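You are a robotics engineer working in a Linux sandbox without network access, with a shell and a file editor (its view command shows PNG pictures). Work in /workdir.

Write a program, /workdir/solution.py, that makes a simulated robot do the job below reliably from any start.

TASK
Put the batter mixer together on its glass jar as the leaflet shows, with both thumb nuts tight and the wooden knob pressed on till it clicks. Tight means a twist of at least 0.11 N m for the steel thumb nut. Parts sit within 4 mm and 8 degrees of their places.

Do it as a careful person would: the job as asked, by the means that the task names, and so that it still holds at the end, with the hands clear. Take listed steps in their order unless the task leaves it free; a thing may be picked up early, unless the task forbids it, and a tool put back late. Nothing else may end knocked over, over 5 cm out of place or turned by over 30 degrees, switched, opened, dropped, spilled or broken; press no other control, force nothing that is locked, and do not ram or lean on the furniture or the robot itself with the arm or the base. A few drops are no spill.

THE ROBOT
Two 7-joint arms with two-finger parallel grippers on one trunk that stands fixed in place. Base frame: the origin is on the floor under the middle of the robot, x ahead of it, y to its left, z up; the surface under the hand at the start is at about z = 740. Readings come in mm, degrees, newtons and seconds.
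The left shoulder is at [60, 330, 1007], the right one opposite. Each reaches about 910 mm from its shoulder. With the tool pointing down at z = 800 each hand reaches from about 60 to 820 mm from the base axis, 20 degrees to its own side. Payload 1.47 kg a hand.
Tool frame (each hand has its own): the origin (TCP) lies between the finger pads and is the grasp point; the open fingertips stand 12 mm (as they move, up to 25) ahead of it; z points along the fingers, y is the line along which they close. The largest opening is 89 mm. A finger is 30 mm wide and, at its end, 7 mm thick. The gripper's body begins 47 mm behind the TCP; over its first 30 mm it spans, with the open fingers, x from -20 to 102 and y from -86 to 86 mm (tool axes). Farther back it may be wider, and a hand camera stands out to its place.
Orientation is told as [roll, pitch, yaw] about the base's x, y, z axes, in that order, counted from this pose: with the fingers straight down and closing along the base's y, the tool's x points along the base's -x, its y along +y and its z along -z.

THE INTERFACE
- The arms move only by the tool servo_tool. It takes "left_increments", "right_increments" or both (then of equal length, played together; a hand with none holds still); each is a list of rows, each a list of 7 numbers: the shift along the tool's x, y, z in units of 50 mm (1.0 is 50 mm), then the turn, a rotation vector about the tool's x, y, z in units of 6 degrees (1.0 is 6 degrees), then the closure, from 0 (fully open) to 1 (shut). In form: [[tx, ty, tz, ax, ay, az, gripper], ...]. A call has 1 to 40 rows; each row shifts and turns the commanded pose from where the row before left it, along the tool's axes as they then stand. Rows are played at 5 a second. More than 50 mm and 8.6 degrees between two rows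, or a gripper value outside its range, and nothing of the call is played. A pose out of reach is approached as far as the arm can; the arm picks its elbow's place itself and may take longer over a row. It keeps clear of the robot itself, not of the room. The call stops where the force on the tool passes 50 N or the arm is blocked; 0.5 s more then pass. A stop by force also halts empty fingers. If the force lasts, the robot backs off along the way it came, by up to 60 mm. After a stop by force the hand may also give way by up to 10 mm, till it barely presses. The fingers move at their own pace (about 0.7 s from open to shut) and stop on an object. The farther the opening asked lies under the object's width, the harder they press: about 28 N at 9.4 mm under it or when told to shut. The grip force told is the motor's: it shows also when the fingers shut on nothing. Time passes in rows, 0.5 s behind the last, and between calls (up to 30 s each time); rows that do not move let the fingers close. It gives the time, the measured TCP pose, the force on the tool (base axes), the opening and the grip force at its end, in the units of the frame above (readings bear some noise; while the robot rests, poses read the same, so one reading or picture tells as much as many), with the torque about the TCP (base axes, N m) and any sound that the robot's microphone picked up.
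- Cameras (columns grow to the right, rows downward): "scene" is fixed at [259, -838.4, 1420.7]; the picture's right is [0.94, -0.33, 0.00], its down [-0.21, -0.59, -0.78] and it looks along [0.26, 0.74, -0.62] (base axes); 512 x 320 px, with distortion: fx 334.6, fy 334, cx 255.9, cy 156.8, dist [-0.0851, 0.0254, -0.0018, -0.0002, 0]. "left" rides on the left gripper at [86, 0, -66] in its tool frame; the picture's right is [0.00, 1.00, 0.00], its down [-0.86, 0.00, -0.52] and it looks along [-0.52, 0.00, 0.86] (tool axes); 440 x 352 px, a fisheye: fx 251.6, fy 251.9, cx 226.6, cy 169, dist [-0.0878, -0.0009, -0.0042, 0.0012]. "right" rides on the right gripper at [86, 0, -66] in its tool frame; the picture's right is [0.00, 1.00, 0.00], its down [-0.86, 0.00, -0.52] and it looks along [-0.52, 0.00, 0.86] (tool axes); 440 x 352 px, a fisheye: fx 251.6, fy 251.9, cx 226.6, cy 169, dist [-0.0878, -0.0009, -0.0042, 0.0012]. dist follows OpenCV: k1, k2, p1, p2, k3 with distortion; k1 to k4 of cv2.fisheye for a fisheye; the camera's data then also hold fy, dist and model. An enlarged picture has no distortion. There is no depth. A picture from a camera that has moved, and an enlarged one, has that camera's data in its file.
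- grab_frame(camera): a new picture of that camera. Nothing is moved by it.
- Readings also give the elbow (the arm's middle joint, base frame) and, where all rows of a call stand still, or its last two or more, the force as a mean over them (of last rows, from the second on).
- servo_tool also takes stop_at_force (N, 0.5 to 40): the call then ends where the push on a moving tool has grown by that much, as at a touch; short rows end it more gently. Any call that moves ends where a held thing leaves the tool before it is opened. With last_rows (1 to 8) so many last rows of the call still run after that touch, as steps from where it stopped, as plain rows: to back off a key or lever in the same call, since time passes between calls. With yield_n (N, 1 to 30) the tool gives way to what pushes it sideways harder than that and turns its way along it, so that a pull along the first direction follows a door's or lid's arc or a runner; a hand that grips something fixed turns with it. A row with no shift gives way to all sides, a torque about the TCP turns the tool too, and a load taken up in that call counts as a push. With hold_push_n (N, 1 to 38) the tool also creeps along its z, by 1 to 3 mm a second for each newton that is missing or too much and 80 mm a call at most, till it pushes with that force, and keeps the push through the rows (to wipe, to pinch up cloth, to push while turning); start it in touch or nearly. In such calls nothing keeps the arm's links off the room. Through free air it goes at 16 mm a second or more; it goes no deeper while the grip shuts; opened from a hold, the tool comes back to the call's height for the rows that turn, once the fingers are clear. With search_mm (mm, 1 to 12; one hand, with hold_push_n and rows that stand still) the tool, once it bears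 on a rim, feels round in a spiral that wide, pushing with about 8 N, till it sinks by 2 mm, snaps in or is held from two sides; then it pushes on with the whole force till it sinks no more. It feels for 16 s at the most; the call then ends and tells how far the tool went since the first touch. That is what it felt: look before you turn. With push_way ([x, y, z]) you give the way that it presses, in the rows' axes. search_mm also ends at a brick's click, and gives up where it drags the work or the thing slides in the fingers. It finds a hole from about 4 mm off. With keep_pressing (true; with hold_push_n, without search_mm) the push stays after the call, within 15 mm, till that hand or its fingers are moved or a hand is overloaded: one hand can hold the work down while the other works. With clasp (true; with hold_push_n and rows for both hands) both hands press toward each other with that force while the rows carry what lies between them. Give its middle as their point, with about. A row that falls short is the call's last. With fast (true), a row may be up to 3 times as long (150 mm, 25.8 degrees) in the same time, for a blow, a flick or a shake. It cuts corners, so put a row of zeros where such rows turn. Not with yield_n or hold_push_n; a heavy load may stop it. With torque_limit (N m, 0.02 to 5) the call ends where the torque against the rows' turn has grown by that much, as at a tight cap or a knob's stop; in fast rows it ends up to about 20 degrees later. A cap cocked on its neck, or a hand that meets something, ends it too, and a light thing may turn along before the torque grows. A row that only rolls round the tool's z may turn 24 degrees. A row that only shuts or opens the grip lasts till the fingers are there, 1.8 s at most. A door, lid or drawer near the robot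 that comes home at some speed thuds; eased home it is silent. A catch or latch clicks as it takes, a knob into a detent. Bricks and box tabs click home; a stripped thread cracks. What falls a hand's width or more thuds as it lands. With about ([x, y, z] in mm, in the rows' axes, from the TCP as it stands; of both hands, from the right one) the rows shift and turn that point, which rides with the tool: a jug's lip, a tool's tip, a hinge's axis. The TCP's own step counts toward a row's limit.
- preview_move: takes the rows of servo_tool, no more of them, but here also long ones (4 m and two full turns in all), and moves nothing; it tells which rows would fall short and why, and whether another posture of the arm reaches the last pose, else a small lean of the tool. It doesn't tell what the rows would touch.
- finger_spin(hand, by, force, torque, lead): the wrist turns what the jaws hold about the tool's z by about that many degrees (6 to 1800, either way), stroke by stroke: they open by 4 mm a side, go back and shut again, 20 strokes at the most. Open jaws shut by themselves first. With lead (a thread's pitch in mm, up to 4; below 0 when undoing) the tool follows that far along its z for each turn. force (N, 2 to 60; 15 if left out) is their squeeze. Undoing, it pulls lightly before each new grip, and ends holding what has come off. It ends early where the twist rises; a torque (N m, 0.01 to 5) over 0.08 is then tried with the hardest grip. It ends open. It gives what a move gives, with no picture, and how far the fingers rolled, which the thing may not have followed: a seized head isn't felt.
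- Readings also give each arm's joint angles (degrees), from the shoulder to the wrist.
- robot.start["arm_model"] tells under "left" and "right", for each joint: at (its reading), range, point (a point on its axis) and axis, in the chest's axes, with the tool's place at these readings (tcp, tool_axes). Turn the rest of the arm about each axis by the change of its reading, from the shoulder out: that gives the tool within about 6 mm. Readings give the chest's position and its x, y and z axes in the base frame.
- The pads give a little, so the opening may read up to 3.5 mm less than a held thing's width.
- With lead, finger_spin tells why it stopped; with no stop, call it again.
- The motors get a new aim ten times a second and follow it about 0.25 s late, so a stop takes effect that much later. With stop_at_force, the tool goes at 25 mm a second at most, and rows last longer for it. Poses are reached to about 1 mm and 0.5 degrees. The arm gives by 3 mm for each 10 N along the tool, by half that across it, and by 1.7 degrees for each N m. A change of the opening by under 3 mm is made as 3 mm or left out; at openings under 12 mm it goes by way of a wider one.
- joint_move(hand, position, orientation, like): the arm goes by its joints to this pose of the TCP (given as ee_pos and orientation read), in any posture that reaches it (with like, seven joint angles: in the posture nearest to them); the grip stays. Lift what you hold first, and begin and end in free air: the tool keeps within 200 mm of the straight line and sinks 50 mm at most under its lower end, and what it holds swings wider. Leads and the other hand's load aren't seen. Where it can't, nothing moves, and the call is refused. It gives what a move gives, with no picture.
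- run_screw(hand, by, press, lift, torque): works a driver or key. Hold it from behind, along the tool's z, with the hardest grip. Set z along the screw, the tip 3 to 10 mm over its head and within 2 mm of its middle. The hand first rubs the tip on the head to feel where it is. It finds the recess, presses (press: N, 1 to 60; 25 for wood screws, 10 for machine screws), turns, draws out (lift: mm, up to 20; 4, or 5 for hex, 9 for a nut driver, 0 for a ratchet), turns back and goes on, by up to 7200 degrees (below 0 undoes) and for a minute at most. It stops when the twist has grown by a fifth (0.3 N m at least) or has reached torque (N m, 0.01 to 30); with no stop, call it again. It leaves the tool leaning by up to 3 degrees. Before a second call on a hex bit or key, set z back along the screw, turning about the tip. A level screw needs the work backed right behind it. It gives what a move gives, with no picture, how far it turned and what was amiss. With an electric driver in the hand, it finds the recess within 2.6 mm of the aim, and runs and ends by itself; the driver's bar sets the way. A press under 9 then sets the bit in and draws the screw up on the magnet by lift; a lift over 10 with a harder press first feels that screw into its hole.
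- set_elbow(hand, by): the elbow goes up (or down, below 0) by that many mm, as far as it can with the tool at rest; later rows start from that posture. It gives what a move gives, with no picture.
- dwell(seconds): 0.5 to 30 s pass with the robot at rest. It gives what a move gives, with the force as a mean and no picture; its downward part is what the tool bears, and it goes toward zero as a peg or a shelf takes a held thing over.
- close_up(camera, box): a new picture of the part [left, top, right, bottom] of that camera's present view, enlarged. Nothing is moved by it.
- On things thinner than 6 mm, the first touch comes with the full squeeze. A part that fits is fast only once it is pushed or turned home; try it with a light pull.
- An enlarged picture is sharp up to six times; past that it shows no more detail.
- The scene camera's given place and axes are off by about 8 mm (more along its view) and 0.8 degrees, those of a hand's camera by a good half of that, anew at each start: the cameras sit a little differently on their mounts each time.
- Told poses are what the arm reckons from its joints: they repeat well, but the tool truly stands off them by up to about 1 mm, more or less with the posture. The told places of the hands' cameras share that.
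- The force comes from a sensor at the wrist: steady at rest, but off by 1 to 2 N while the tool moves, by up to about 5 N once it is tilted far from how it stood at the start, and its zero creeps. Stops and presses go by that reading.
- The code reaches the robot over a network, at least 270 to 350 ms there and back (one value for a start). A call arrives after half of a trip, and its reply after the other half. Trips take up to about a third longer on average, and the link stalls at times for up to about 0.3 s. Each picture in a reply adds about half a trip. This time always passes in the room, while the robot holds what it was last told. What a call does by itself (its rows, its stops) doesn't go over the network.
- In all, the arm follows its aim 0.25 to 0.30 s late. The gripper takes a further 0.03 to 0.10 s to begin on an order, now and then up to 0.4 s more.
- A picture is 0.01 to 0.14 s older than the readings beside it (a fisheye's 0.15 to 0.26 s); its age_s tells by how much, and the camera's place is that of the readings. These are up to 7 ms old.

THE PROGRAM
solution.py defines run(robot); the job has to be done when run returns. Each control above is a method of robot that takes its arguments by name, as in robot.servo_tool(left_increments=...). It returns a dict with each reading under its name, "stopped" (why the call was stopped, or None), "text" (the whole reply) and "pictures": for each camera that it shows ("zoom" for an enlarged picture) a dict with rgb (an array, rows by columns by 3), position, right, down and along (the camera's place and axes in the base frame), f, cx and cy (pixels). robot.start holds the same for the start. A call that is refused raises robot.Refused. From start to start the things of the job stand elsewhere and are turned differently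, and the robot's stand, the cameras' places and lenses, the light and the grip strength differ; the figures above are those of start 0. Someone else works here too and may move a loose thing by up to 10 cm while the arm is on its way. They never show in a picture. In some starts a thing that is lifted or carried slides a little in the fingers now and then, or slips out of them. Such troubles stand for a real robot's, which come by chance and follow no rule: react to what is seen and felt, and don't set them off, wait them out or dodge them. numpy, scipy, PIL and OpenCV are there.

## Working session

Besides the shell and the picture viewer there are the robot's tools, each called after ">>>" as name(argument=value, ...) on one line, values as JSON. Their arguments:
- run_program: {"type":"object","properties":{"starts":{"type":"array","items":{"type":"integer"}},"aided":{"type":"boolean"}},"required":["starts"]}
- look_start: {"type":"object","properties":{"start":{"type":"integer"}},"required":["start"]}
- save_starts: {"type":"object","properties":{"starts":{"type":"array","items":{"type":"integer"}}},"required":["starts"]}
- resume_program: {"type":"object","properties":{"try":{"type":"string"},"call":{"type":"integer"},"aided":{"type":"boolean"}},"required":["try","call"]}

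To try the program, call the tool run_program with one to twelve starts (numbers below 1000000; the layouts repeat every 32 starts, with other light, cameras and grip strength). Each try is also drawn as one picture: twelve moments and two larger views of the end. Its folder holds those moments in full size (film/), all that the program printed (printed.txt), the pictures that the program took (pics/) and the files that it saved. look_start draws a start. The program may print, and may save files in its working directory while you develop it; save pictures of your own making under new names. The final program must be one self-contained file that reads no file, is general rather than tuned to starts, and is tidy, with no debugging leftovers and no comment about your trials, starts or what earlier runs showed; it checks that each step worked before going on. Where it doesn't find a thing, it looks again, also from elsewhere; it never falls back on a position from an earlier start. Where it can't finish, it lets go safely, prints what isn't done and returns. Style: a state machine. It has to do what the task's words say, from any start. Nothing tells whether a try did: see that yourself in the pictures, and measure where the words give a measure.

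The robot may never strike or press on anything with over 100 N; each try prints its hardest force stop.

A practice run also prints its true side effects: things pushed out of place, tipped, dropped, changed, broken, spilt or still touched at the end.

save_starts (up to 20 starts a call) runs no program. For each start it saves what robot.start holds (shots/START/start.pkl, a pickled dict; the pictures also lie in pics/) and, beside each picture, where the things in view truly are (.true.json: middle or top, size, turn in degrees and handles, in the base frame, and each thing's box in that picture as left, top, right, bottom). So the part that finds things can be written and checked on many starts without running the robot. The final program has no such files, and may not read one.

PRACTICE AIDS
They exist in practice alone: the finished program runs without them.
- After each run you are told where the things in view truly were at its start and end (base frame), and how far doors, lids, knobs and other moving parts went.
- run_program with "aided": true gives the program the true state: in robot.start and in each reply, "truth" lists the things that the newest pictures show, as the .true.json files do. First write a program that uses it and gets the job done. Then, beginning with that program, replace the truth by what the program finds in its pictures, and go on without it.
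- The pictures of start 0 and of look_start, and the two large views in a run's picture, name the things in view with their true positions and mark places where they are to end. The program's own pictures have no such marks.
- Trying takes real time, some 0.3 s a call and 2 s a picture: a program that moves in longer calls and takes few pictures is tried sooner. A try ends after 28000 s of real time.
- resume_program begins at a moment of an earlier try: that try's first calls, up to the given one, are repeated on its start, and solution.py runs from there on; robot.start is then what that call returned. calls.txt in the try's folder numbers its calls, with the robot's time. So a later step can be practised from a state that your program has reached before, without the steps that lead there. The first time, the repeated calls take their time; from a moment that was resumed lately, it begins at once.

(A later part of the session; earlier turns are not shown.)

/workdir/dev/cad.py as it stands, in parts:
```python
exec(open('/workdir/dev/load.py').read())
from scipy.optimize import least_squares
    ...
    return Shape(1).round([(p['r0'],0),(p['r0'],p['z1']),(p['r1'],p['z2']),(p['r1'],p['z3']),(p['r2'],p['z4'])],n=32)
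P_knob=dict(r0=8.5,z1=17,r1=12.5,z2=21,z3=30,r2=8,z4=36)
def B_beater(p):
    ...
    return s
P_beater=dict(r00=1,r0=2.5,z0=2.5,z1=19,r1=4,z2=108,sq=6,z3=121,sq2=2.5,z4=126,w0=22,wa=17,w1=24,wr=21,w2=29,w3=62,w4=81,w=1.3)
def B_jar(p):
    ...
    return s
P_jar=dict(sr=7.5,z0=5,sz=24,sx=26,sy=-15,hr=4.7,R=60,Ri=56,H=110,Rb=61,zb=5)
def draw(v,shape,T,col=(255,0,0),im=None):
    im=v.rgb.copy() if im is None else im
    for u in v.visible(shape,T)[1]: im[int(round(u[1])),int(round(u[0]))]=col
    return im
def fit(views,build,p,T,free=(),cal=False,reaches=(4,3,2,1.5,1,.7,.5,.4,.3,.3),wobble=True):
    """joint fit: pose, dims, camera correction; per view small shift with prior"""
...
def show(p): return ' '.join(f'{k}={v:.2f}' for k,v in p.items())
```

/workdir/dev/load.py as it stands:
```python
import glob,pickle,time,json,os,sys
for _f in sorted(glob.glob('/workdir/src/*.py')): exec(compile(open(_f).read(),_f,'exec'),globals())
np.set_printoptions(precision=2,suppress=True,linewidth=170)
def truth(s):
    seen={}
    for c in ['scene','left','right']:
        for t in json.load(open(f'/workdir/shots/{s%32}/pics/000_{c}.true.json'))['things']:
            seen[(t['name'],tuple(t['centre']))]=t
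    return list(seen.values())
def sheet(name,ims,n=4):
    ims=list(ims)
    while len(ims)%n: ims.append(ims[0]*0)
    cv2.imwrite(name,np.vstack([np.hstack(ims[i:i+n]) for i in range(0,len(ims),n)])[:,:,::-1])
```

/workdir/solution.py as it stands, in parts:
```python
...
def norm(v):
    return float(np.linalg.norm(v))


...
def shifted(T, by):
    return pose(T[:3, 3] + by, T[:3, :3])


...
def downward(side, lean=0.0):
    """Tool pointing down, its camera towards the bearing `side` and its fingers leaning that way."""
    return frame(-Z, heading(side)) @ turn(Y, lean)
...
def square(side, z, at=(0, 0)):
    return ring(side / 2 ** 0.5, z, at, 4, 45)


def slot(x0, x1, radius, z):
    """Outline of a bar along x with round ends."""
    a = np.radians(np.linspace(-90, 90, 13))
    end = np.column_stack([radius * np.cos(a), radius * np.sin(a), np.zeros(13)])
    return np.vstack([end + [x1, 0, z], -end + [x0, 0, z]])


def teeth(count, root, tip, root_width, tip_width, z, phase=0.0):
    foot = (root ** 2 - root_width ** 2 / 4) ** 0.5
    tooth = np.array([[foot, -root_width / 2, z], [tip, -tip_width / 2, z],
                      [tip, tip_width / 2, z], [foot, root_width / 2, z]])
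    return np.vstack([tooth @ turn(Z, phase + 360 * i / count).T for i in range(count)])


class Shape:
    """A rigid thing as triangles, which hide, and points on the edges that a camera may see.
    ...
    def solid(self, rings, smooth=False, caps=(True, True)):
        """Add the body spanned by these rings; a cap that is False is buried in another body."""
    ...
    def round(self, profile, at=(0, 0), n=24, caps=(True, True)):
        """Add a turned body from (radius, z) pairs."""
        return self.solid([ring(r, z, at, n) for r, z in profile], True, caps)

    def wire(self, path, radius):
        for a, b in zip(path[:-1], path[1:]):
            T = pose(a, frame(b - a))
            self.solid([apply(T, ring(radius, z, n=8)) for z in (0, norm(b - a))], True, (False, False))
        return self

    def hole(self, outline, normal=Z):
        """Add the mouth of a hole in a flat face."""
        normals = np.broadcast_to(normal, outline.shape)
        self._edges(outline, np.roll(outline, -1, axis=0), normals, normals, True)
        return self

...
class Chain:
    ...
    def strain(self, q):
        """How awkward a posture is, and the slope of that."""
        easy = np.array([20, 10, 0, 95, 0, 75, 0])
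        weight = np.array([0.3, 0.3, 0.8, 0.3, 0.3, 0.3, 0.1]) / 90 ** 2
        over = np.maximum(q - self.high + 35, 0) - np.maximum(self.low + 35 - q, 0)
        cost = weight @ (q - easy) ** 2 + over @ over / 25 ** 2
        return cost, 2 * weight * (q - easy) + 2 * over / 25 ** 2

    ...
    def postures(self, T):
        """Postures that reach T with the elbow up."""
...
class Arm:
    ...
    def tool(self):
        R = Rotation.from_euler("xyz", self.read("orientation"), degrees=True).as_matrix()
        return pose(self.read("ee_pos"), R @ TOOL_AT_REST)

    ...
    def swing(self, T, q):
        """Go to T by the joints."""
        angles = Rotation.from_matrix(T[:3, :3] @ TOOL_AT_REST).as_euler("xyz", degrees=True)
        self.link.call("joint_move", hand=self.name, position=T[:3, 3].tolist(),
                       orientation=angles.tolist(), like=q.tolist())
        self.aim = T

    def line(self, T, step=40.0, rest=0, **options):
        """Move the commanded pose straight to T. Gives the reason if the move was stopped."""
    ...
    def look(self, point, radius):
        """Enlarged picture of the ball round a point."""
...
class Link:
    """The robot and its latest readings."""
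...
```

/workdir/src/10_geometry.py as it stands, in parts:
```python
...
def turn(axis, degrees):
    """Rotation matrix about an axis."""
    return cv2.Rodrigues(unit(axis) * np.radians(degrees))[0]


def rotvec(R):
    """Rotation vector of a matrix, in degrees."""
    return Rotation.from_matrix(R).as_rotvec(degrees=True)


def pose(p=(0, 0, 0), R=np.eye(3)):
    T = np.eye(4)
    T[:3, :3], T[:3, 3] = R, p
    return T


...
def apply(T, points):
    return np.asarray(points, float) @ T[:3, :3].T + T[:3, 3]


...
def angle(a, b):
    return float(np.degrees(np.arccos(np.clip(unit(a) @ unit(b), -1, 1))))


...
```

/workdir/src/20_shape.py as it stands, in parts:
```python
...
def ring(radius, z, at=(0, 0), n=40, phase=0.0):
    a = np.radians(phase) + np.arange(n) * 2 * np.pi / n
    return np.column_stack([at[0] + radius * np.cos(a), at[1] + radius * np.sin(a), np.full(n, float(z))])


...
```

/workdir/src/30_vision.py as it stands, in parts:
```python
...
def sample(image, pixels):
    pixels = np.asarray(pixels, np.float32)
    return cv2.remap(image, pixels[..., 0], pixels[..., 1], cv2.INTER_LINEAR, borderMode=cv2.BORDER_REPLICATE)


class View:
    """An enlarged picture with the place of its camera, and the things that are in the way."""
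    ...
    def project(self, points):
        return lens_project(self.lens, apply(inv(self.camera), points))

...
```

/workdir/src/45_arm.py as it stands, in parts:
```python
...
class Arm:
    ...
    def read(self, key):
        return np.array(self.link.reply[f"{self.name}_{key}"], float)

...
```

View /workdir/dev/m.png

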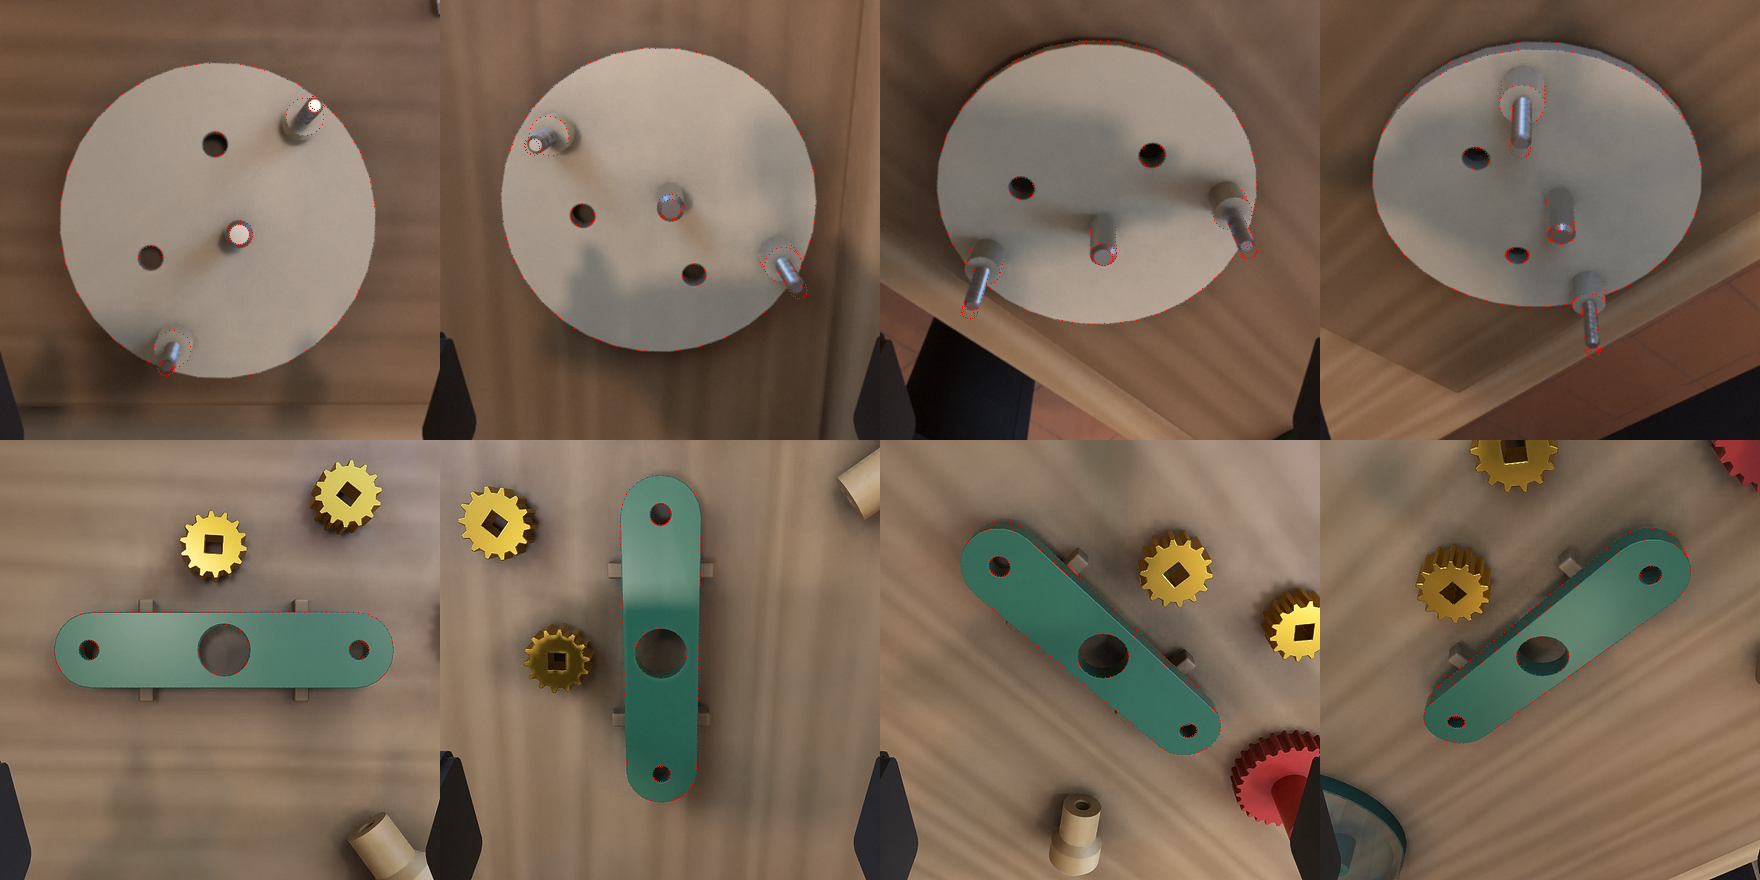

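```bash
cd /workdir && cat > dev/t_cad2.py <<'EOF'
exec(open('/workdir/dev/cad.py').read())
out,mount=pickle.load(open('/workdir/runs/007_start0/out.pkl','rb'));Ds=pickle.load(open('dev/D0.pkl','rb'))
ims=[]
off={'left':np.array([0,-1.5,0]),'right':np.array([-.5,-1,0])}
for n,b,p,dz,R in(('plate',B_plate,{**P_plate,'tz':41,'hy':-16,'py':9,'cy':9,'sz':19,'sr':7,'cz':28},17.5,None),('crank',B_crank,P_crank,15,None),('brass',B_brass,P_brass,6,None),('red',B_red,P_red,27,None),('nut',B_nut,P_nut,7,None),('knob',B_knob,P_knob,18,1),('beater',B_beater,P_beater,63,1),('jar',B_jar,P_jar,55,None)):
    oo=[o for o in out if o[1]==n and (n!='jar' or o[0]=='right')];t=oo[0][2];vs=[View(o[3],o[4],Ds[o[0]]) for o in oo]
    R=turn(Z,t['yaw']) if R is None else (turn(Z,211)@turn(Y,80) if n=='knob' else turn(Z,181)@turn(Y,106))
    T=pose(np.array(t['centre'])-dz*R[:,2]+off[oo[0][0]],R)
    rs=(2,1.5,1.5,1,1,1,.7,.7,.5,.5,.4,.4,.3,.3)
    if n in('brass','red'): rs=(1,1,.7,.7,.5,.5,.4,.4,.3,.3,.2,.2)
    if n in('knob','beater','jar'): rs=(4,4,3,3,2,1.5,1.5,1.5)+rs
    p,T,D,W,rs=fit(vs,b,p,T,[k for k in p if k[0]!='_'],False,reaches=rs)
    print(n,show(p));print('   ',T[:3,3],rotvec(T[:3,:3]),t['centre'],t['yaw'],rs)
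    ims+=[draw(v,b(p),T,(0,0,255) if n=='red' else (255,0,0)) for v in (vs[1],vs[3])]
sheet('dev/m.png',ims)
EOF
time python3 dev/t_cad2.py
```

```text
plate R=62.89 _n=40.00 ph=0.05 hr=4.82 hx=25.94 hy=-15.92 sr=7.04 sz=19.08 px=49.88 py=8.97 tr=3.05 tz=40.09 tc=1.56 tr2=1.99 cr=4.98 cz=28.13 cc=1.60 cr2=3.55 cy=9.00
    [454.24 202.29 757.48] [  0.08   0.04 150.3 ] [454.0, 204.0, 775.0] 150.0 [0.1  0.11 0.1  0.11 0.11 0.11 0.11 0.09 0.1  0.1 ]
crank L=23.78 W=11.10 H=13.76 sq=10.20 sx=-22.90 r=3.05 z=30.05 c=1.23 r2=2.02 px=22.98
    [396.22   0.53 751.67] [  -0.11   -0.02 -177.89] [396.0, 2.0, 767.0] -178.0 [0.04 0.05 0.04 0.06 0.06 0.05]
brass root=10.52 tip=12.69 rw=2.67 tw=1.18 ph=7.65 sq=6.81 z0=0.21
    [ 628.47 -328.02  752.11] [  0.07  -0.16 141.44] [629.0, -327.0, 758.0] 141.0 [0.04 0.05 0.05 0.05 0.05 0.06]
red _n=30.00 root=22.57 tip=24.38 rw=2.61 tw=0.26 ph=1.57 z0=0.15 hr=8.94 hz=38.00 hc=1.16 hr2=7.98 sq=9.97 tz=53.84 tc=3.01 sq2=7.04
    [ 579.58 -393.07  752.36] [  -0.01   -0.19 -116.22] [580.0, -392.0, 779.0] -116.0 [0.05 0.06 0.07 0.07 0.06 0.06]
nut R=13.52 _ph=0.00 z0=2.17 hr=3.83
    [ 547.37 -496.03  752.19] [-0.13  0.09 64.79] [548.0, -495.0, 759.0] 65.0 [0.01 0.03 0.05 0.04 0.04 0.04]Traceback (most recent call last):
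  File "/workdir/dev/t_cad2.py", line 12, in <module>
    p,T,D,W,rs=fit(vs,b,p,T,[k for k in p if k[0]!='_'],False,reaches=rs)
               ~~~^^^^^^^^^^^^^^^^^^^^^^^^^^^^^^^^^^^^^^^^^^^^^^^^^^^^^^^
  File "<string>", line 66, in fit
ValueError: operands could not be broadcast together with shapes (1568,3) (1595,3) 

real	0m14.547s
user	0m17.698s
sys	0m0.216s
```

View /workdir/dev/m.png

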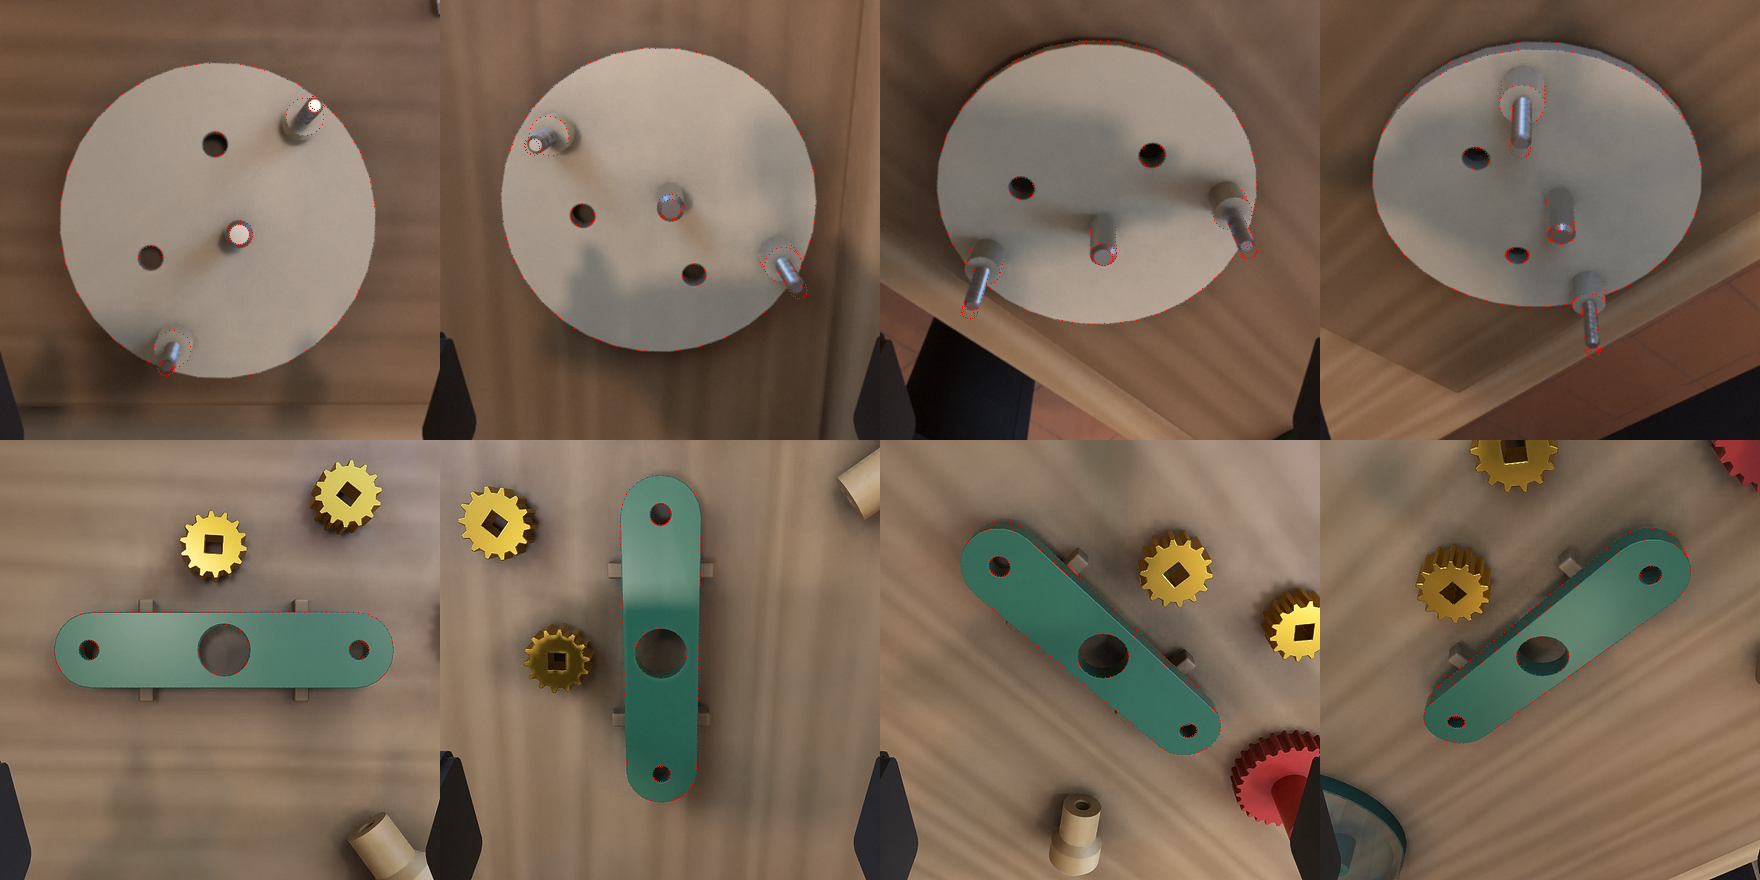

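```bash
cd /workdir && sed -i "s/P_knob=dict(r0=8.5,z1=17,r1=12.5,z2=21,z3=30,r2=8,z4=36)/P_knob=dict(r0=8.63,z1=17.1,r1=12.47,z2=21.03,z3=30.1,r2=8.1,z4=36.02)/; s/P_beater=dict(r00=1,r0=2.5,z0=2.5,z1=19,r1=4,z2=108,sq=6,z3=121,sq2=2.5,z4=126/P_beater=dict(r00=1,r0=2.5,z0=2.4,z1=19.1,r1=4,z2=107.9,sq=6.1,z3=121.2,sq2=2.5,z4=126.1/; s/z0=5,sz=24,/z0=5.1,sz=24.3,/" dev/cad.py && sed -i "s/for n,b,p,dz,R in((.*('red',B_red,P_red,27,None)/for n,b,p,dz,R in(('red',B_red,{**P_red,'tip':24.3,'root':22.6,'tw':1.1,'ph':1.6,'hr':9,'hr2':8,'hz':38},27,None)/" dev/t_cad2.py && sed -i "s/sheet('dev\/m.png',ims)/sheet('dev\/m.png',ims[:2]+ims[4:])/" dev/t_cad2.py && rm dev/m.png && python3 dev/t_cad2.py
```

```text
red _n=30.00 root=22.56 tip=24.75 rw=2.81 tw=0.28 ph=1.95 z0=0.24 hr=8.94 hz=38.00 hc=1.17 hr2=7.98 sq=9.97 tz=53.84 tc=3.00 sq2=7.04
    [ 579.54 -393.    752.37] [  -0.02   -0.07 -116.2 ] [580.0, -392.0, 779.0] -116.0 [0.05 0.06 0.06 0.06 0.07 0.06]
nut R=13.52 _ph=0.00 z0=2.17 hr=3.83
    [ 547.37 -496.03  752.19] [-0.13  0.09 64.79] [548.0, -495.0, 759.0] 65.0 [0.01 0.03 0.05 0.04 0.04 0.04]
knob r0=9.03 z1=16.99 r1=12.51 z2=20.93 z3=30.97 r2=7.96 z4=35.97
    [ 501.76 -335.8   760.36] [  95.53   37.19 -118.4 ] [488.0, -345.0, 764.0] 107.0 [0.02 0.02 0.02 0.03 0.03 0.02]
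beater r00=0.02 r0=1.85 z0=0.87 z1=18.10 r1=3.53 z2=107.41 sq=6.24 z3=122.08 sq2=2.15 z4=126.05 w0=21.46 wa=15.94 w1=24.35 wr=19.97 w2=30.56 w3=59.57 w4=80.62 w=1.03
    [660.43 110.42 789.38] [ 144.43    0.63 -107.34] [600.0, 112.0, 771.0] -89.0 [0.13 0.12 0.15 0.15 0.13 0.13]
jar sr=7.96 z0=5.10 sz=23.31 sx=25.92 sy=-15.89 hr=5.20 R=60.84 Ri=55.80 H=109.22 Rb=61.66 zb=6.76
    [564.46 -80.98 752.79] [ -0.06   0.08 -89.91] [565.0, -80.0, 807.0] -90.0 [0.06 0.09 0.09 0.11]
```

View /workdir/dev/m.png

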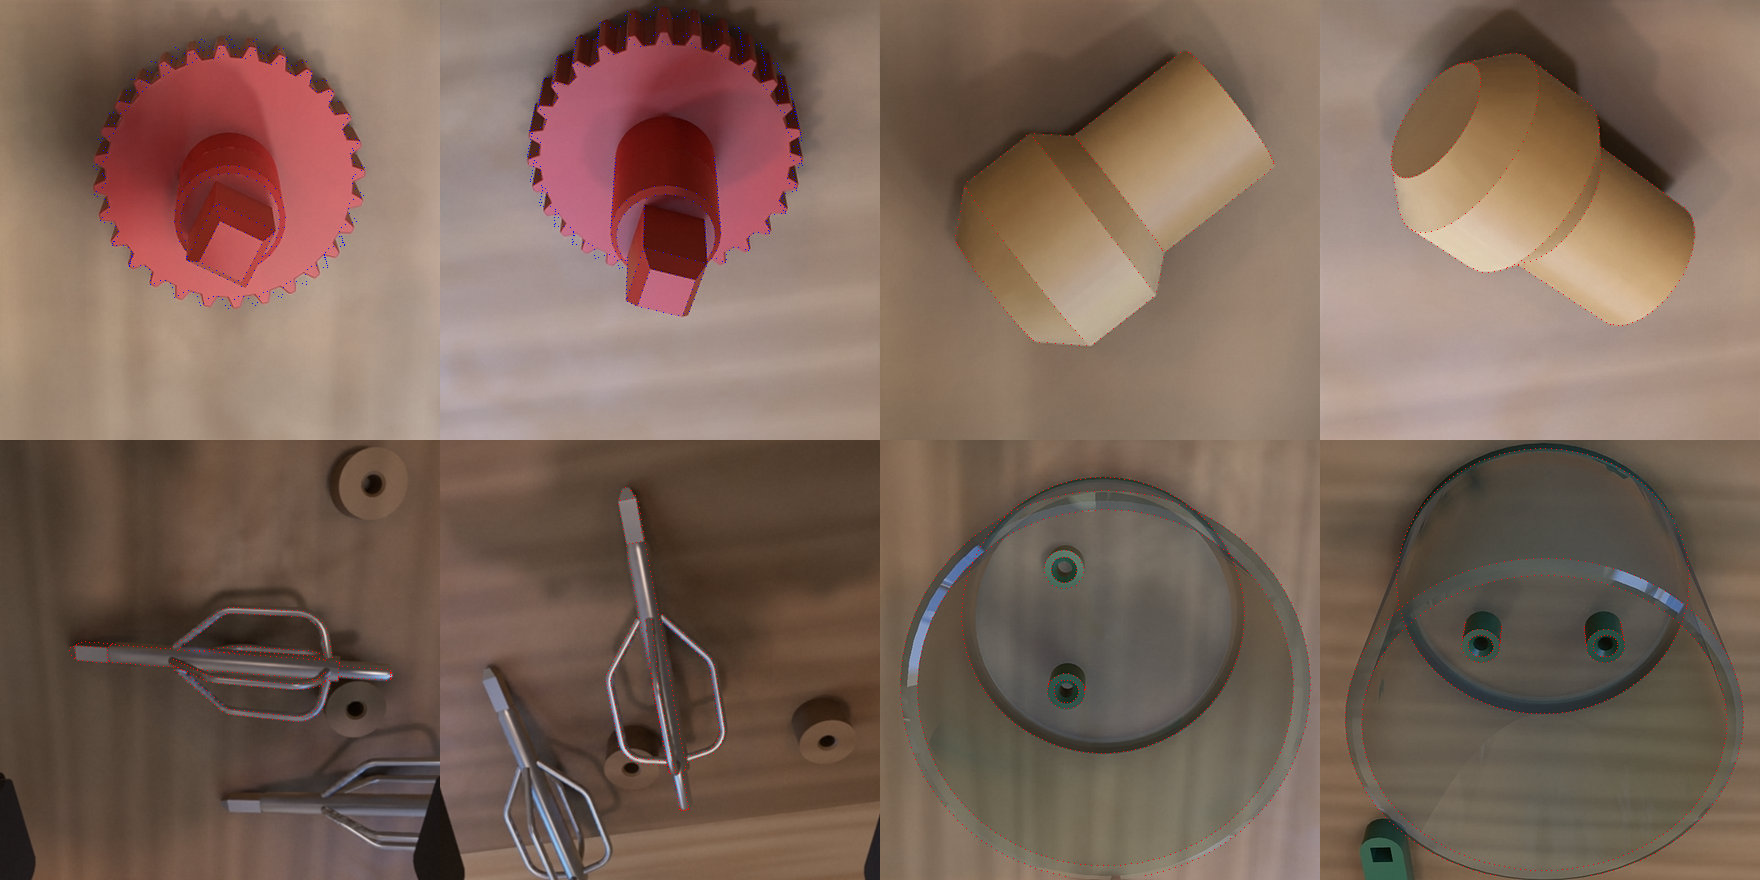

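```bash
cd /workdir && cat > dev/t_teeth.py <<'EOF'
exec(open('/workdir/dev/cad.py').read())
out,mount=pickle.load(open('/workdir/runs/007_start0/out.pkl','rb'));Ds=pickle.load(open('dev/D0.pkl','rb'))
o=[o for o in out if o[1]=='red'][0];v=View(o[3],o[4],Ds['right'])
T=pose([579.54,-393,752.37],turn(Z,-116.2))
a=sample(v.tone,v.project(apply(T,ring(23.6,12,n=1440)))[None])[0,:,1]
F=np.fft.rfft(a);k=np.argsort(-abs(F[10:60]))[:3]+10;print(k,abs(F[k]),-np.degrees(np.angle(F[k[0]]))/k[0])
n=int(k[0]);ph=-np.degrees(np.angle(F[n]))/n
vs=[View(o[3],o[4],Ds['right']) for o in out if o[1]=='red']
p={**P_red,'_n':n,'tip':24.6,'root':22.6,'tw':1.1,'ph':ph,'hr':9,'hr2':8,'hz':38}
p,T,D,W,rs=fit(vs,B_red,p,T,[k for k in p if k[0]!='_'],reaches=(.7,.5,.5,.4,.3,.3,.2,.2));print(show(p),T[:3,3],rotvec(T[:3,:3]),rs)
vs=[View(o[3],o[4],Ds['right']) for o in out if o[1]=='bridge']
for ph in (0,6,12,19):
  p=dict(root=10.52,tip=12.69,rw=2.67,tw=1.18,ph=ph,sq=6.81,z0=0)
  p,T,D,W,rs=fit(vs,B_brass,p,pose([609.5,-277,752.1],turn(Z,177)),['ph'],reaches=(1,1,1,.7,.7,.5,.5,.4));print(show(p),T[:3,3],rotvec(T[:3,:3]),rs.mean())
EOF
python3 dev/t_teeth.py
```

```text
[28 29 27] [184.93  27.56  19.24] 3.7883123670305525
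_n=28.00 root=22.60 tip=24.72 rw=3.08 tw=1.27 ph=3.79 z0=0.32 hr=8.94 hz=38.02 hc=1.16 hr2=7.98 sq=9.97 tz=53.87 tc=3.01 sq2=7.04 [ 579.56 -393.04  752.37] [  -0.02   -0.11 -116.19] [0.05 0.06 0.05 0.06 0.05 0.05]
root=10.52 tip=12.69 rw=2.67 tw=1.18 ph=-0.93 sq=6.81 z0=0.00 [ 609.29 -276.92  751.57] [  1.44  -0.51 176.74] 0.15426180180636154
root=10.52 tip=12.69 rw=2.67 tw=1.18 ph=7.67 sq=6.81 z0=0.00 [ 609.4  -276.94  751.97] [  0.04  -0.04 176.73] 0.10818303960812989
root=10.52 tip=12.69 rw=2.67 tw=1.18 ph=7.78 sq=6.81 z0=0.00 [ 609.4  -276.94  752.01] [  0.03  -0.04 176.63] 0.10827732077924206
root=10.52 tip=12.69 rw=2.67 tw=1.18 ph=16.92 sq=6.81 z0=0.00 [ 609.2 -277.   751.7] [  1.91   0.09 176.76] 0.1512475206795208
```

```bash
cd /workdir
cat > src/25_parts.py <<'EOF'
# ---------------------------------------------------------------- the kit (mm)
# Each part has its origin in the middle of its underside and z along the way it goes on.
# The jar and the plate share their x and y: the bridge runs along x, the beaters stand at -y.

SHAFTS = ((-26, -16), (26, -16))
POSTS = ((-50, 9), (50, 9))
AXLE = (0, 9)
JAR_HEIGHT, SOCKET_TOP, SOCKET_FLOOR = 110, 24, 6
PLATE_TOP, SPACER_TOP, AXLE_TOP, STUD_TOP = 6, 19, 28, 40
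BRIDGE_THICK, NUT_THICK, GEAR_THICK = 8, 14, 12
HUB_TOP, RED_TOP = 38, 54
CRANK_ARM, CRANK_THICK, CRANK_PIN_TOP = 23, 14, 30
BEATER_LENGTH = 126
BRASS_TEETH, BRASS_PHASE, RED_TEETH, RED_PHASE = 14, 7.7, 28, 3.8
BOARD_THICK, BOARD_MIDDLE, BOARD_HALF = 12, (0, -20), (430, 170)


def jar_shape():
    shape = Shape(2.5)
    for at in SHAFTS:
        shape.round([(8, 6), (8, SOCKET_TOP)], at, caps=(False, True)).hole(ring(5.2, SOCKET_TOP, at, 20))
    for radius, z in ((60.9, JAR_HEIGHT), (55.8, JAR_HEIGHT), (61.7, 7.5)):
        shape.hole(ring(radius, z, n=64))
    return shape


def beater_shape():
    shape = Shape(2).round([(1, 0), (2.4, 2), (2.4, 18)], n=12, caps=(True, False))
    shape.round([(3.9, 18), (3.9, 107.5)], n=12)
    shape.solid([square(6.1, 107.5), square(6.1, 122), square(2.2, BEATER_LENGTH)], caps=(False, True))
    loop = np.array([[3.5, 0, 21.5], [16, 0, 24.3], [20, 0, 30.5], [20, 0, 59.6], [3.5, 0, 80.6]])
    for quarter in range(4):
        shape.wire(loop @ turn(Z, 90 * quarter).T, 1.2)
    return shape


def plate_shape():
    shape = Shape(2.5).solid([ring(63, 0), ring(63, PLATE_TOP)], True)
    for at in SHAFTS:
        shape.hole(ring(4.8, PLATE_TOP, at, 20))
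    for at in POSTS:
        shape.round([(7, PLATE_TOP), (7, SPACER_TOP)], at, 20, (False, True))
        shape.round([(3, SPACER_TOP), (3, STUD_TOP - 1.5), (2, STUD_TOP)], at, 12, (False, True))
    return shape.round([(5, PLATE_TOP), (5, AXLE_TOP - 1.5), (3.5, AXLE_TOP)], AXLE, 16, (False, True))


def brass_shape():
    shape = Shape(1.2).solid([teeth(BRASS_TEETH, 10.5, 12.7, 2.7, 1.2, z, BRASS_PHASE) for z in (0, GEAR_THICK)], True)
    return shape.hole(square(6.8, GEAR_THICK)).hole(square(6.8, 0), -Z)


def red_shape():
    shape = Shape(1.8).solid([teeth(RED_TEETH, 22.6, 24.7, 3.1, 1.3, z, RED_PHASE) for z in (0, GEAR_THICK)], True)
    shape.round([(9, GEAR_THICK), (9, HUB_TOP - 1.2), (8, HUB_TOP)], n=32, caps=(False, True))
    return shape.solid([square(10, HUB_TOP), square(10, RED_TOP - 3), square(7, RED_TOP)], caps=(False, True))


def bridge_shape():
    shape = Shape(2).solid([slot(-48.8, 48.8, 14, z) for z in (0, BRIDGE_THICK)], True)
    for x, _ in POSTS:
        shape.hole(ring(3.55, BRIDGE_THICK, (x, 0), 16))
    return shape.hole(ring(9.6, BRIDGE_THICK, n=32))


def nut_shape():
    shape = Shape(1.2).solid([ring(13.5, z, n=12) for z in (2, NUT_THICK)], True)
    return shape.hole(ring(3.83, NUT_THICK, n=12))


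def crank_shape():
    shape = Shape(1.5).solid([slot(-23.9, 23.9, 11, z) for z in (0, CRANK_THICK)], True)
    shape.hole(square(10.25, CRANK_THICK, (-CRANK_ARM, 0)))
    return shape.round([(3, CRANK_THICK), (3, CRANK_PIN_TOP - 1.2), (2, CRANK_PIN_TOP)], (CRANK_ARM, 0), 16, (False, True))


def knob_shape():
    return Shape(1.5).round([(9, 0), (9, 17), (12.5, 21), (12.5, 31), (8, 36)], n=32)
EOF
cat > dev/x_survey.py <<'EOF'
import pickle,json
def run(robot):
    link=Link(robot);A={h:Arm(link,h) for h in('left','right')}
    th={}
    def note():
        for t in link.reply.get('truth') or []: th[t['name'],tuple(t['centre'])]=t
    note()
    def go(a,T):
        qs=a.chain.postures(T)
        if not qs: print('no ik',T[:3,3]);return False
        q=min(qs,key=lambda q:a.chain.strain(q)[0])
        try: a.swing(T,q)
        except robot.Refused as e: print('refused',e);return False
        return True
    for h,s in(('left',1),('right',-1)): go(A[h],pose([330,480*s,1100],downward(0)))
    tiles=[];loc=[]
    for h,s,ys in(('left',1,(500,250,0)),('right',-1,(-500,-250))):
        a=A[h];first=True
        for i,y in enumerate(ys):
            for x in (265,515,765)[::1-2*(i%2)]:
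                eye=np.array([np.clip(x,400,600),np.clip(y,-450,450),1160.])
                R=downward(0,16+np.degrees(np.arctan2(x-eye[0],400)));T=pose(eye-R@a.mount[:3,3],R)
                if first: go(a,T);first=False
                a.line(T,rest=1)
                if norm(a.tool[:3,3]-T[:3,3])>3: print('short',T[:3,3],a.tool[:3,3]);a.aim=a.tool
                a.look(np.array([x,y,760.]),155);tiles.append((h,(x,y),link.picture,a.tool));note()
        go(a,pose([330,480*s,1100],downward(0)))
    jar=[t for t in th.values() if 'jar' in t['name']][0]['centre']
    odd=[t for t in th.values() if ('knob' in t['name'] and t['tilt'] not in(80,81)) or (not any(k in t['name'] for k in('knob','beater')) and t['tilt']>5)]
    for t in odd:
        c=np.array(t['centre']);h='right' if c[1]<60 else 'left';a=A[h];first=True
        for side,lean in ((-60,0),(60,0),(0,31),(150,0)) if c[0]<jar[0] else ((0,40),(100,0),(-100,0),(170,0)):
            R=downward(side,lean);al=R@a.mount[:3,2]
            T=pose(c-al*250-R@a.mount[:3,3],R);T=shifted(T,-al*max(0,900-T[2,3])/-al[2])
            if go(a,shifted(T,[0,0,50])):
                a.line(T,rest=1);a.look(c,max(t['size'])*.56+10);loc.append((h,t,link.picture,a.tool));a.line(shifted(T,[0,0,50]))
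    pickle.dump(dict(tiles=tiles,loc=loc,truth=list(th.values())),open('out.pkl','wb'))
EOF
cat src/*.py dev/x_survey.py > solution.py
```

```text
(no output)
```

>>> run_program(starts=[47,48,55,45,52,46], aided=true)

```text
start 47: the program ran to its end; ended at 83 s after 52 calls; force stops 0; side effects: none; picture: runs/008_start47/film.png
truly, at the start (base frame, mm): wire beater middle [639.0, 325.0, 771.0], turned 153.0 degrees; wire beater middle [691.0, -14.0, 767.0], turned 81.0 degrees; cream gear plate middle [511.0, 202.0, 775.0], turned -113.0 degrees; small brass gear middle [741.0, -356.0, 746.0], turned -82.0 degrees; small brass gear middle [602.0, 82.0, 758.0], turned -79.0 degrees; large red gear middle [398.0, -384.0, 779.0], turned 175.0 degrees; green bridge middle [570.0, -230.0, 764.0], turned -90.0 degrees; green crank middle [409.0, -233.0, 767.0], turned 176.0 degrees; steel thumb nut middle [506.0, -428.0, 759.0], turned 51.0 degrees; steel thumb nut middle [589.0, -371.0, 759.0], turned 72.0 degrees; wooden crank knob middle [416.0, -152.0, 764.0], turned -174.0 degrees; glass mixer jar middle [565.0, -30.0, 807.0], turned -90.0 degrees; oak parts board middle [545.0, -30.0, 754.0], turned -90.0 degrees
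truly, at the end (base frame, mm): wire beater middle [639.0, 325.0, 771.0], turned 153.0 degrees; wire beater middle [691.0, -14.0, 767.0], turned 81.0 degrees; cream gear plate middle [511.0, 202.0, 775.0], turned -113.0 degrees; small brass gear middle [741.0, -356.0, 746.0], turned -82.0 degrees; small brass gear middle [602.0, 82.0, 758.0], turned -79.0 degrees; large red gear middle [398.0, -384.0, 779.0], turned 175.0 degrees; green bridge middle [570.0, -230.0, 764.0], turned -90.0 degrees; green crank middle [409.0, -233.0, 767.0], turned 176.0 degrees; steel thumb nut middle [506.0, -428.0, 759.0], turned 51.0 degrees; steel thumb nut middle [589.0, -371.0, 759.0], turned 72.0 degrees; wooden crank knob middle [416.0, -152.0, 764.0], turned -174.0 degrees; glass mixer jar middle [565.0, -30.0, 807.0], turned -90.0 degrees; leaflet middle [899.0, -24.0, 873.0], turned -89.0 degrees; oak parts board middle [545.0, -30.0, 754.0], turned -90.0 degrees

start 48: the program ran to its end; ended at 76 s after 52 calls; force stops 0; side effects: none; picture: runs/008_start48/film.png
truly, at the start (base frame, mm): wire beater middle [717.0, 75.0, 760.0], turned 177.0 degrees; wire beater middle [610.0, 260.0, 771.0], turned -16.0 degrees; cream gear plate middle [410.0, 274.0, 775.0], turned 98.0 degrees; small brass gear middle [570.0, 145.0, 758.0], turned 149.0 degrees; small brass gear middle [664.0, 44.0, 758.0], turned 94.0 degrees; large red gear middle [688.0, -334.0, 779.0], turned -117.0 degrees; green bridge middle [570.0, -180.0, 764.0], turned -90.0 degrees; green crank middle [405.0, -150.0, 767.0], turned -1.0 degrees; steel thumb nut middle [463.0, -362.0, 759.0], turned -106.0 degrees; steel thumb nut middle [362.0, -277.0, 754.0], turned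 -83.0 degrees; wooden crank knob middle [711.0, -177.0, 764.0], turned -26.0 degrees; glass mixer jar middle [565.0, 20.0, 807.0], turned -90.0 degrees; oak parts board middle [545.0, 20.0, 754.0], turned -90.0 degrees
truly, at the end (base frame, mm): wire beater middle [717.0, 75.0, 760.0], turned 177.0 degrees; wire beater middle [610.0, 260.0, 771.0], turned -16.0 degrees; cream gear plate middle [410.0, 274.0, 775.0], turned 98.0 degrees; small brass gear middle [570.0, 145.0, 758.0], turned 149.0 degrees; small brass gear middle [664.0, 44.0, 758.0], turned 94.0 degrees; large red gear middle [688.0, -334.0, 779.0], turned -117.0 degrees; green bridge middle [570.0, -180.0, 764.0], turned -90.0 degrees; green crank middle [405.0, -150.0, 767.0], turned -1.0 degrees; steel thumb nut middle [463.0, -362.0, 759.0], turned -106.0 degrees; steel thumb nut middle [362.0, -277.0, 754.0], turned -83.0 degrees; wooden crank knob middle [711.0, -177.0, 764.0], turned -26.0 degrees; glass mixer jar middle [565.0, 20.0, 807.0], turned -90.0 degrees; oak parts board middle [545.0, 20.0, 754.0], turned -90.0 degrees

start 55: the program ran to its end; ended at 113 s after 68 calls; force stops 0; side effects: none; picture: runs/008_start55/film.png
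truly, at the start (base frame, mm): wire beater middle [634.0, 217.0, 756.0], turned -156.0 degrees; wire beater middle [487.0, 328.0, 773.0], turned 89.0 degrees; cream gear plate middle [331.0, 267.0, 775.0], turned -88.0 degrees; small brass gear middle [625.0, -239.0, 751.0], turned -91.0 degrees; small brass gear middle [377.0, -158.0, 758.0], turned 178.0 degrees; large red gear middle [486.0, -231.0, 779.0], turned 1.0 degrees; green bridge middle [470.0, -130.0, 764.0], turned -90.0 degrees; green crank middle [336.0, -78.0, 767.0], turned -59.0 degrees; steel thumb nut middle [281.0, -266.0, 759.0], turned 65.0 degrees; steel thumb nut middle [423.0, -226.0, 759.0], turned -14.0 degrees; wooden crank knob middle [279.0, 28.0, 763.0], turned -114.0 degrees; glass mixer jar middle [465.0, 70.0, 807.0], turned -90.0 degrees; oak parts board middle [445.0, 70.0, 754.0], turned -90.0 degrees
truly, at the end (base frame, mm): wire beater middle [634.0, 217.0, 756.0], turned -156.0 degrees; wire beater middle [487.0, 328.0, 773.0], turned 89.0 degrees; cream gear plate middle [331.0, 267.0, 775.0], turned -88.0 degrees; small brass gear middle [625.0, -239.0, 751.0], turned -91.0 degrees; small brass gear middle [377.0, -158.0, 758.0], turned 178.0 degrees; large red gear middle [486.0, -231.0, 779.0], turned 1.0 degrees; green bridge middle [470.0, -130.0, 764.0], turned -90.0 degrees; green crank middle [336.0, -78.0, 767.0], turned -59.0 degrees; steel thumb nut middle [281.0, -266.0, 759.0], turned 65.0 degrees; steel thumb nut middle [423.0, -226.0, 759.0], turned -14.0 degrees; wooden crank knob middle [279.0, 28.0, 763.0], turned -114.0 degrees; glass mixer jar middle [465.0, 70.0, 807.0], turned -90.0 degrees; oak parts board middle [445.0, 70.0, 754.0], turned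 -90.0 degrees

start 45: the program ran to its end; ended at 80 s after 52 calls; force stops 0; side effects: none; picture: runs/008_start45/film.png
truly, at the start (base frame, mm): wire beater middle [398.0, 85.0, 767.0], turned -27.0 degrees; wire beater middle [633.0, 216.0, 771.0], turned -69.0 degrees; cream gear plate middle [678.0, 372.0, 775.0], turned -93.0 degrees; small brass gear middle [520.0, -108.0, 758.0], turned 36.0 degrees; small brass gear middle [697.0, 141.0, 758.0], turned -95.0 degrees; large red gear middle [673.0, -290.0, 779.0], turned -54.0 degrees; green bridge middle [570.0, -180.0, 764.0], turned -90.0 degrees; green crank middle [402.0, -3.0, 767.0], turned -47.0 degrees; steel thumb nut middle [542.0, -292.0, 759.0], turned 47.0 degrees; steel thumb nut middle [367.0, -272.0, 752.0], turned 97.0 degrees; wooden crank knob middle [675.0, -34.0, 764.0], turned -101.0 degrees; glass mixer jar middle [565.0, 20.0, 807.0], turned -90.0 degrees; oak parts board middle [545.0, 20.0, 754.0], turned -90.0 degrees
truly, at the end (base frame, mm): wire beater middle [398.0, 85.0, 767.0], turned -27.0 degrees; wire beater middle [633.0, 216.0, 771.0], turned -69.0 degrees; cream gear plate middle [678.0, 372.0, 775.0], turned -93.0 degrees; small brass gear middle [520.0, -108.0, 758.0], turned 36.0 degrees; small brass gear middle [697.0, 141.0, 758.0], turned -95.0 degrees; large red gear middle [673.0, -290.0, 779.0], turned -54.0 degrees; green bridge middle [570.0, -180.0, 764.0], turned -90.0 degrees; green crank middle [402.0, -3.0, 767.0], turned -47.0 degrees; steel thumb nut middle [542.0, -292.0, 759.0], turned 47.0 degrees; steel thumb nut middle [367.0, -272.0, 752.0], turned 97.0 degrees; wooden crank knob middle [675.0, -34.0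, 764.0], turned -101.0 degrees; glass mixer jar middle [565.0, 20.0, 807.0], turned -90.0 degrees; oak parts board middle [545.0, 20.0, 754.0], turned -90.0 degrees

start 52: the program ran to its end; ended at 95 s after 61 calls; force stops 0; side effects: none; picture: runs/008_start52/film.png
truly, at the start (base frame, mm): wire beater middle [553.0, 20.0, 767.0], turned 157.0 degrees; wire beater middle [496.0, 212.0, 773.0], turned 14.0 degrees; cream gear plate middle [328.0, 202.0, 775.0], turned -81.0 degrees; small brass gear middle [575.0, -193.0, 752.0], turned 54.0 degrees; small brass gear middle [490.0, -254.0, 758.0], turned -147.0 degrees; large red gear middle [208.0, -393.0, 774.0], turned -177.0 degrees; green bridge middle [420.0, -280.0, 764.0], turned -90.0 degrees; green crank middle [347.0, -212.0, 767.0], turned 130.0 degrees; steel thumb nut middle [472.0, -356.0, 759.0], turned 174.0 degrees; steel thumb nut middle [453.0, -466.0, 759.0], turned 97.0 degrees; wooden crank knob middle [259.0, -279.0, 764.0], turned -52.0 degrees; glass mixer jar middle [415.0, -80.0, 807.0], turned -90.0 degrees; oak parts board middle [395.0, -80.0, 754.0], turned -90.0 degrees; leaflet middle [713.0, -167.0, 873.0], turned -89.0 degrees
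truly, at the end (base frame, mm): wire beater middle [553.0, 20.0, 767.0], turned 157.0 degrees; wire beater middle [496.0, 212.0, 773.0], turned 14.0 degrees; cream gear plate middle [328.0, 202.0, 775.0], turned -81.0 degrees; small brass gear middle [575.0, -193.0, 752.0], turned 54.0 degrees; small brass gear middle [490.0, -254.0, 758.0], turned -147.0 degrees; large red gear middle [208.0, -393.0, 774.0], turned -177.0 degrees; green bridge middle [420.0, -280.0, 764.0], turned -90.0 degrees; green crank middle [347.0, -212.0, 767.0], turned 130.0 degrees; steel thumb nut middle [472.0, -356.0, 759.0], turned 174.0 degrees; steel thumb nut middle [453.0, -466.0, 759.0], turned 97.0 degrees; wooden crank knob middle [259.0, -279.0, 764.0], turned -52.0 degrees; glass mixer jar middle [415.0, -80.0, 807.0], turned -90.0 degrees; oak parts board middle [395.0, -80.0, 754.0], turned -90.0 degrees
no ik [ 168.41256253 -392.55765957  972.58119702]
refused it found no way there; nothing moved

start 46: the program ran to its end; ended at 75 s after 52 calls; force stops 0; side effects: none; picture: runs/008_start46/film.png
truly, at the start (base frame, mm): wire beater middle [585.0, 165.0, 771.0], turned -40.0 degrees; wire beater middle [577.0, 297.0, 770.0], turned 74.0 degrees; cream gear plate middle [373.0, 336.0, 775.0], turned -32.0 degrees; small brass gear middle [629.0, -279.0, 746.0], turned -130.0 degrees; small brass gear middle [600.0, -132.0, 758.0], turned 38.0 degrees; large red gear middle [362.0, -244.0, 779.0], turned 165.0 degrees; green bridge middle [470.0, -130.0, 764.0], turned -90.0 degrees; green crank middle [317.0, 187.0, 767.0], turned -25.0 degrees; steel thumb nut middle [368.0, -318.0, 759.0], turned 27.0 degrees; steel thumb nut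 middle [427.0, -321.0, 759.0], turned -16.0 degrees; wooden crank knob middle [268.0, 1.0, 759.0], turned 148.0 degrees; glass mixer jar middle [465.0, 70.0, 807.0], turned -90.0 degrees; oak parts board middle [445.0, 70.0, 754.0], turned -90.0 degrees
truly, at the end (base frame, mm): wire beater middle [585.0, 165.0, 771.0], turned -40.0 degrees; wire beater middle [577.0, 297.0, 770.0], turned 74.0 degrees; cream gear plate middle [373.0, 336.0, 775.0], turned -32.0 degrees; small brass gear middle [629.0, -279.0, 746.0], turned -130.0 degrees; small brass gear middle [600.0, -132.0, 758.0], turned 38.0 degrees; large red gear middle [362.0, -244.0, 779.0], turned 165.0 degrees; green bridge middle [470.0, -130.0, 764.0], turned -90.0 degrees; green crank middle [317.0, 187.0, 767.0], turned -25.0 degrees; steel thumb nut middle [368.0, -318.0, 759.0], turned 27.0 degrees; steel thumb nut middle [427.0, -321.0, 759.0], turned -16.0 degrees; wooden crank knob middle [268.0, 1.0, 759.0], turned 148.0 degrees; glass mixer jar middle [465.0, 70.0, 807.0], turned -90.0 degrees; oak parts board middle [445.0, 70.0, 754.0], turned -90.0 degrees
```

```bash
cd /workdir && cat > dev/t_odd.py <<'EOF'
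exec(open('/workdir/dev/load.py').read())
ims=[]
for s in (47,48,55,45,52,46):
    d=pickle.load(open(f'runs/008_start{s}/out.pkl','rb'))
    for h,t,p,tool in d['loc']:
        im=cv2.resize(p['rgb'],(220,220),interpolation=cv2.INTER_AREA);cv2.putText(im,f"{s} {t['tilt']}",(3,14),0,.5,(0,255,255));ims.append(im)
sheet('dev/m.png',ims,8)
EOF
python3 dev/t_odd.py
```

```text
(no output)
```

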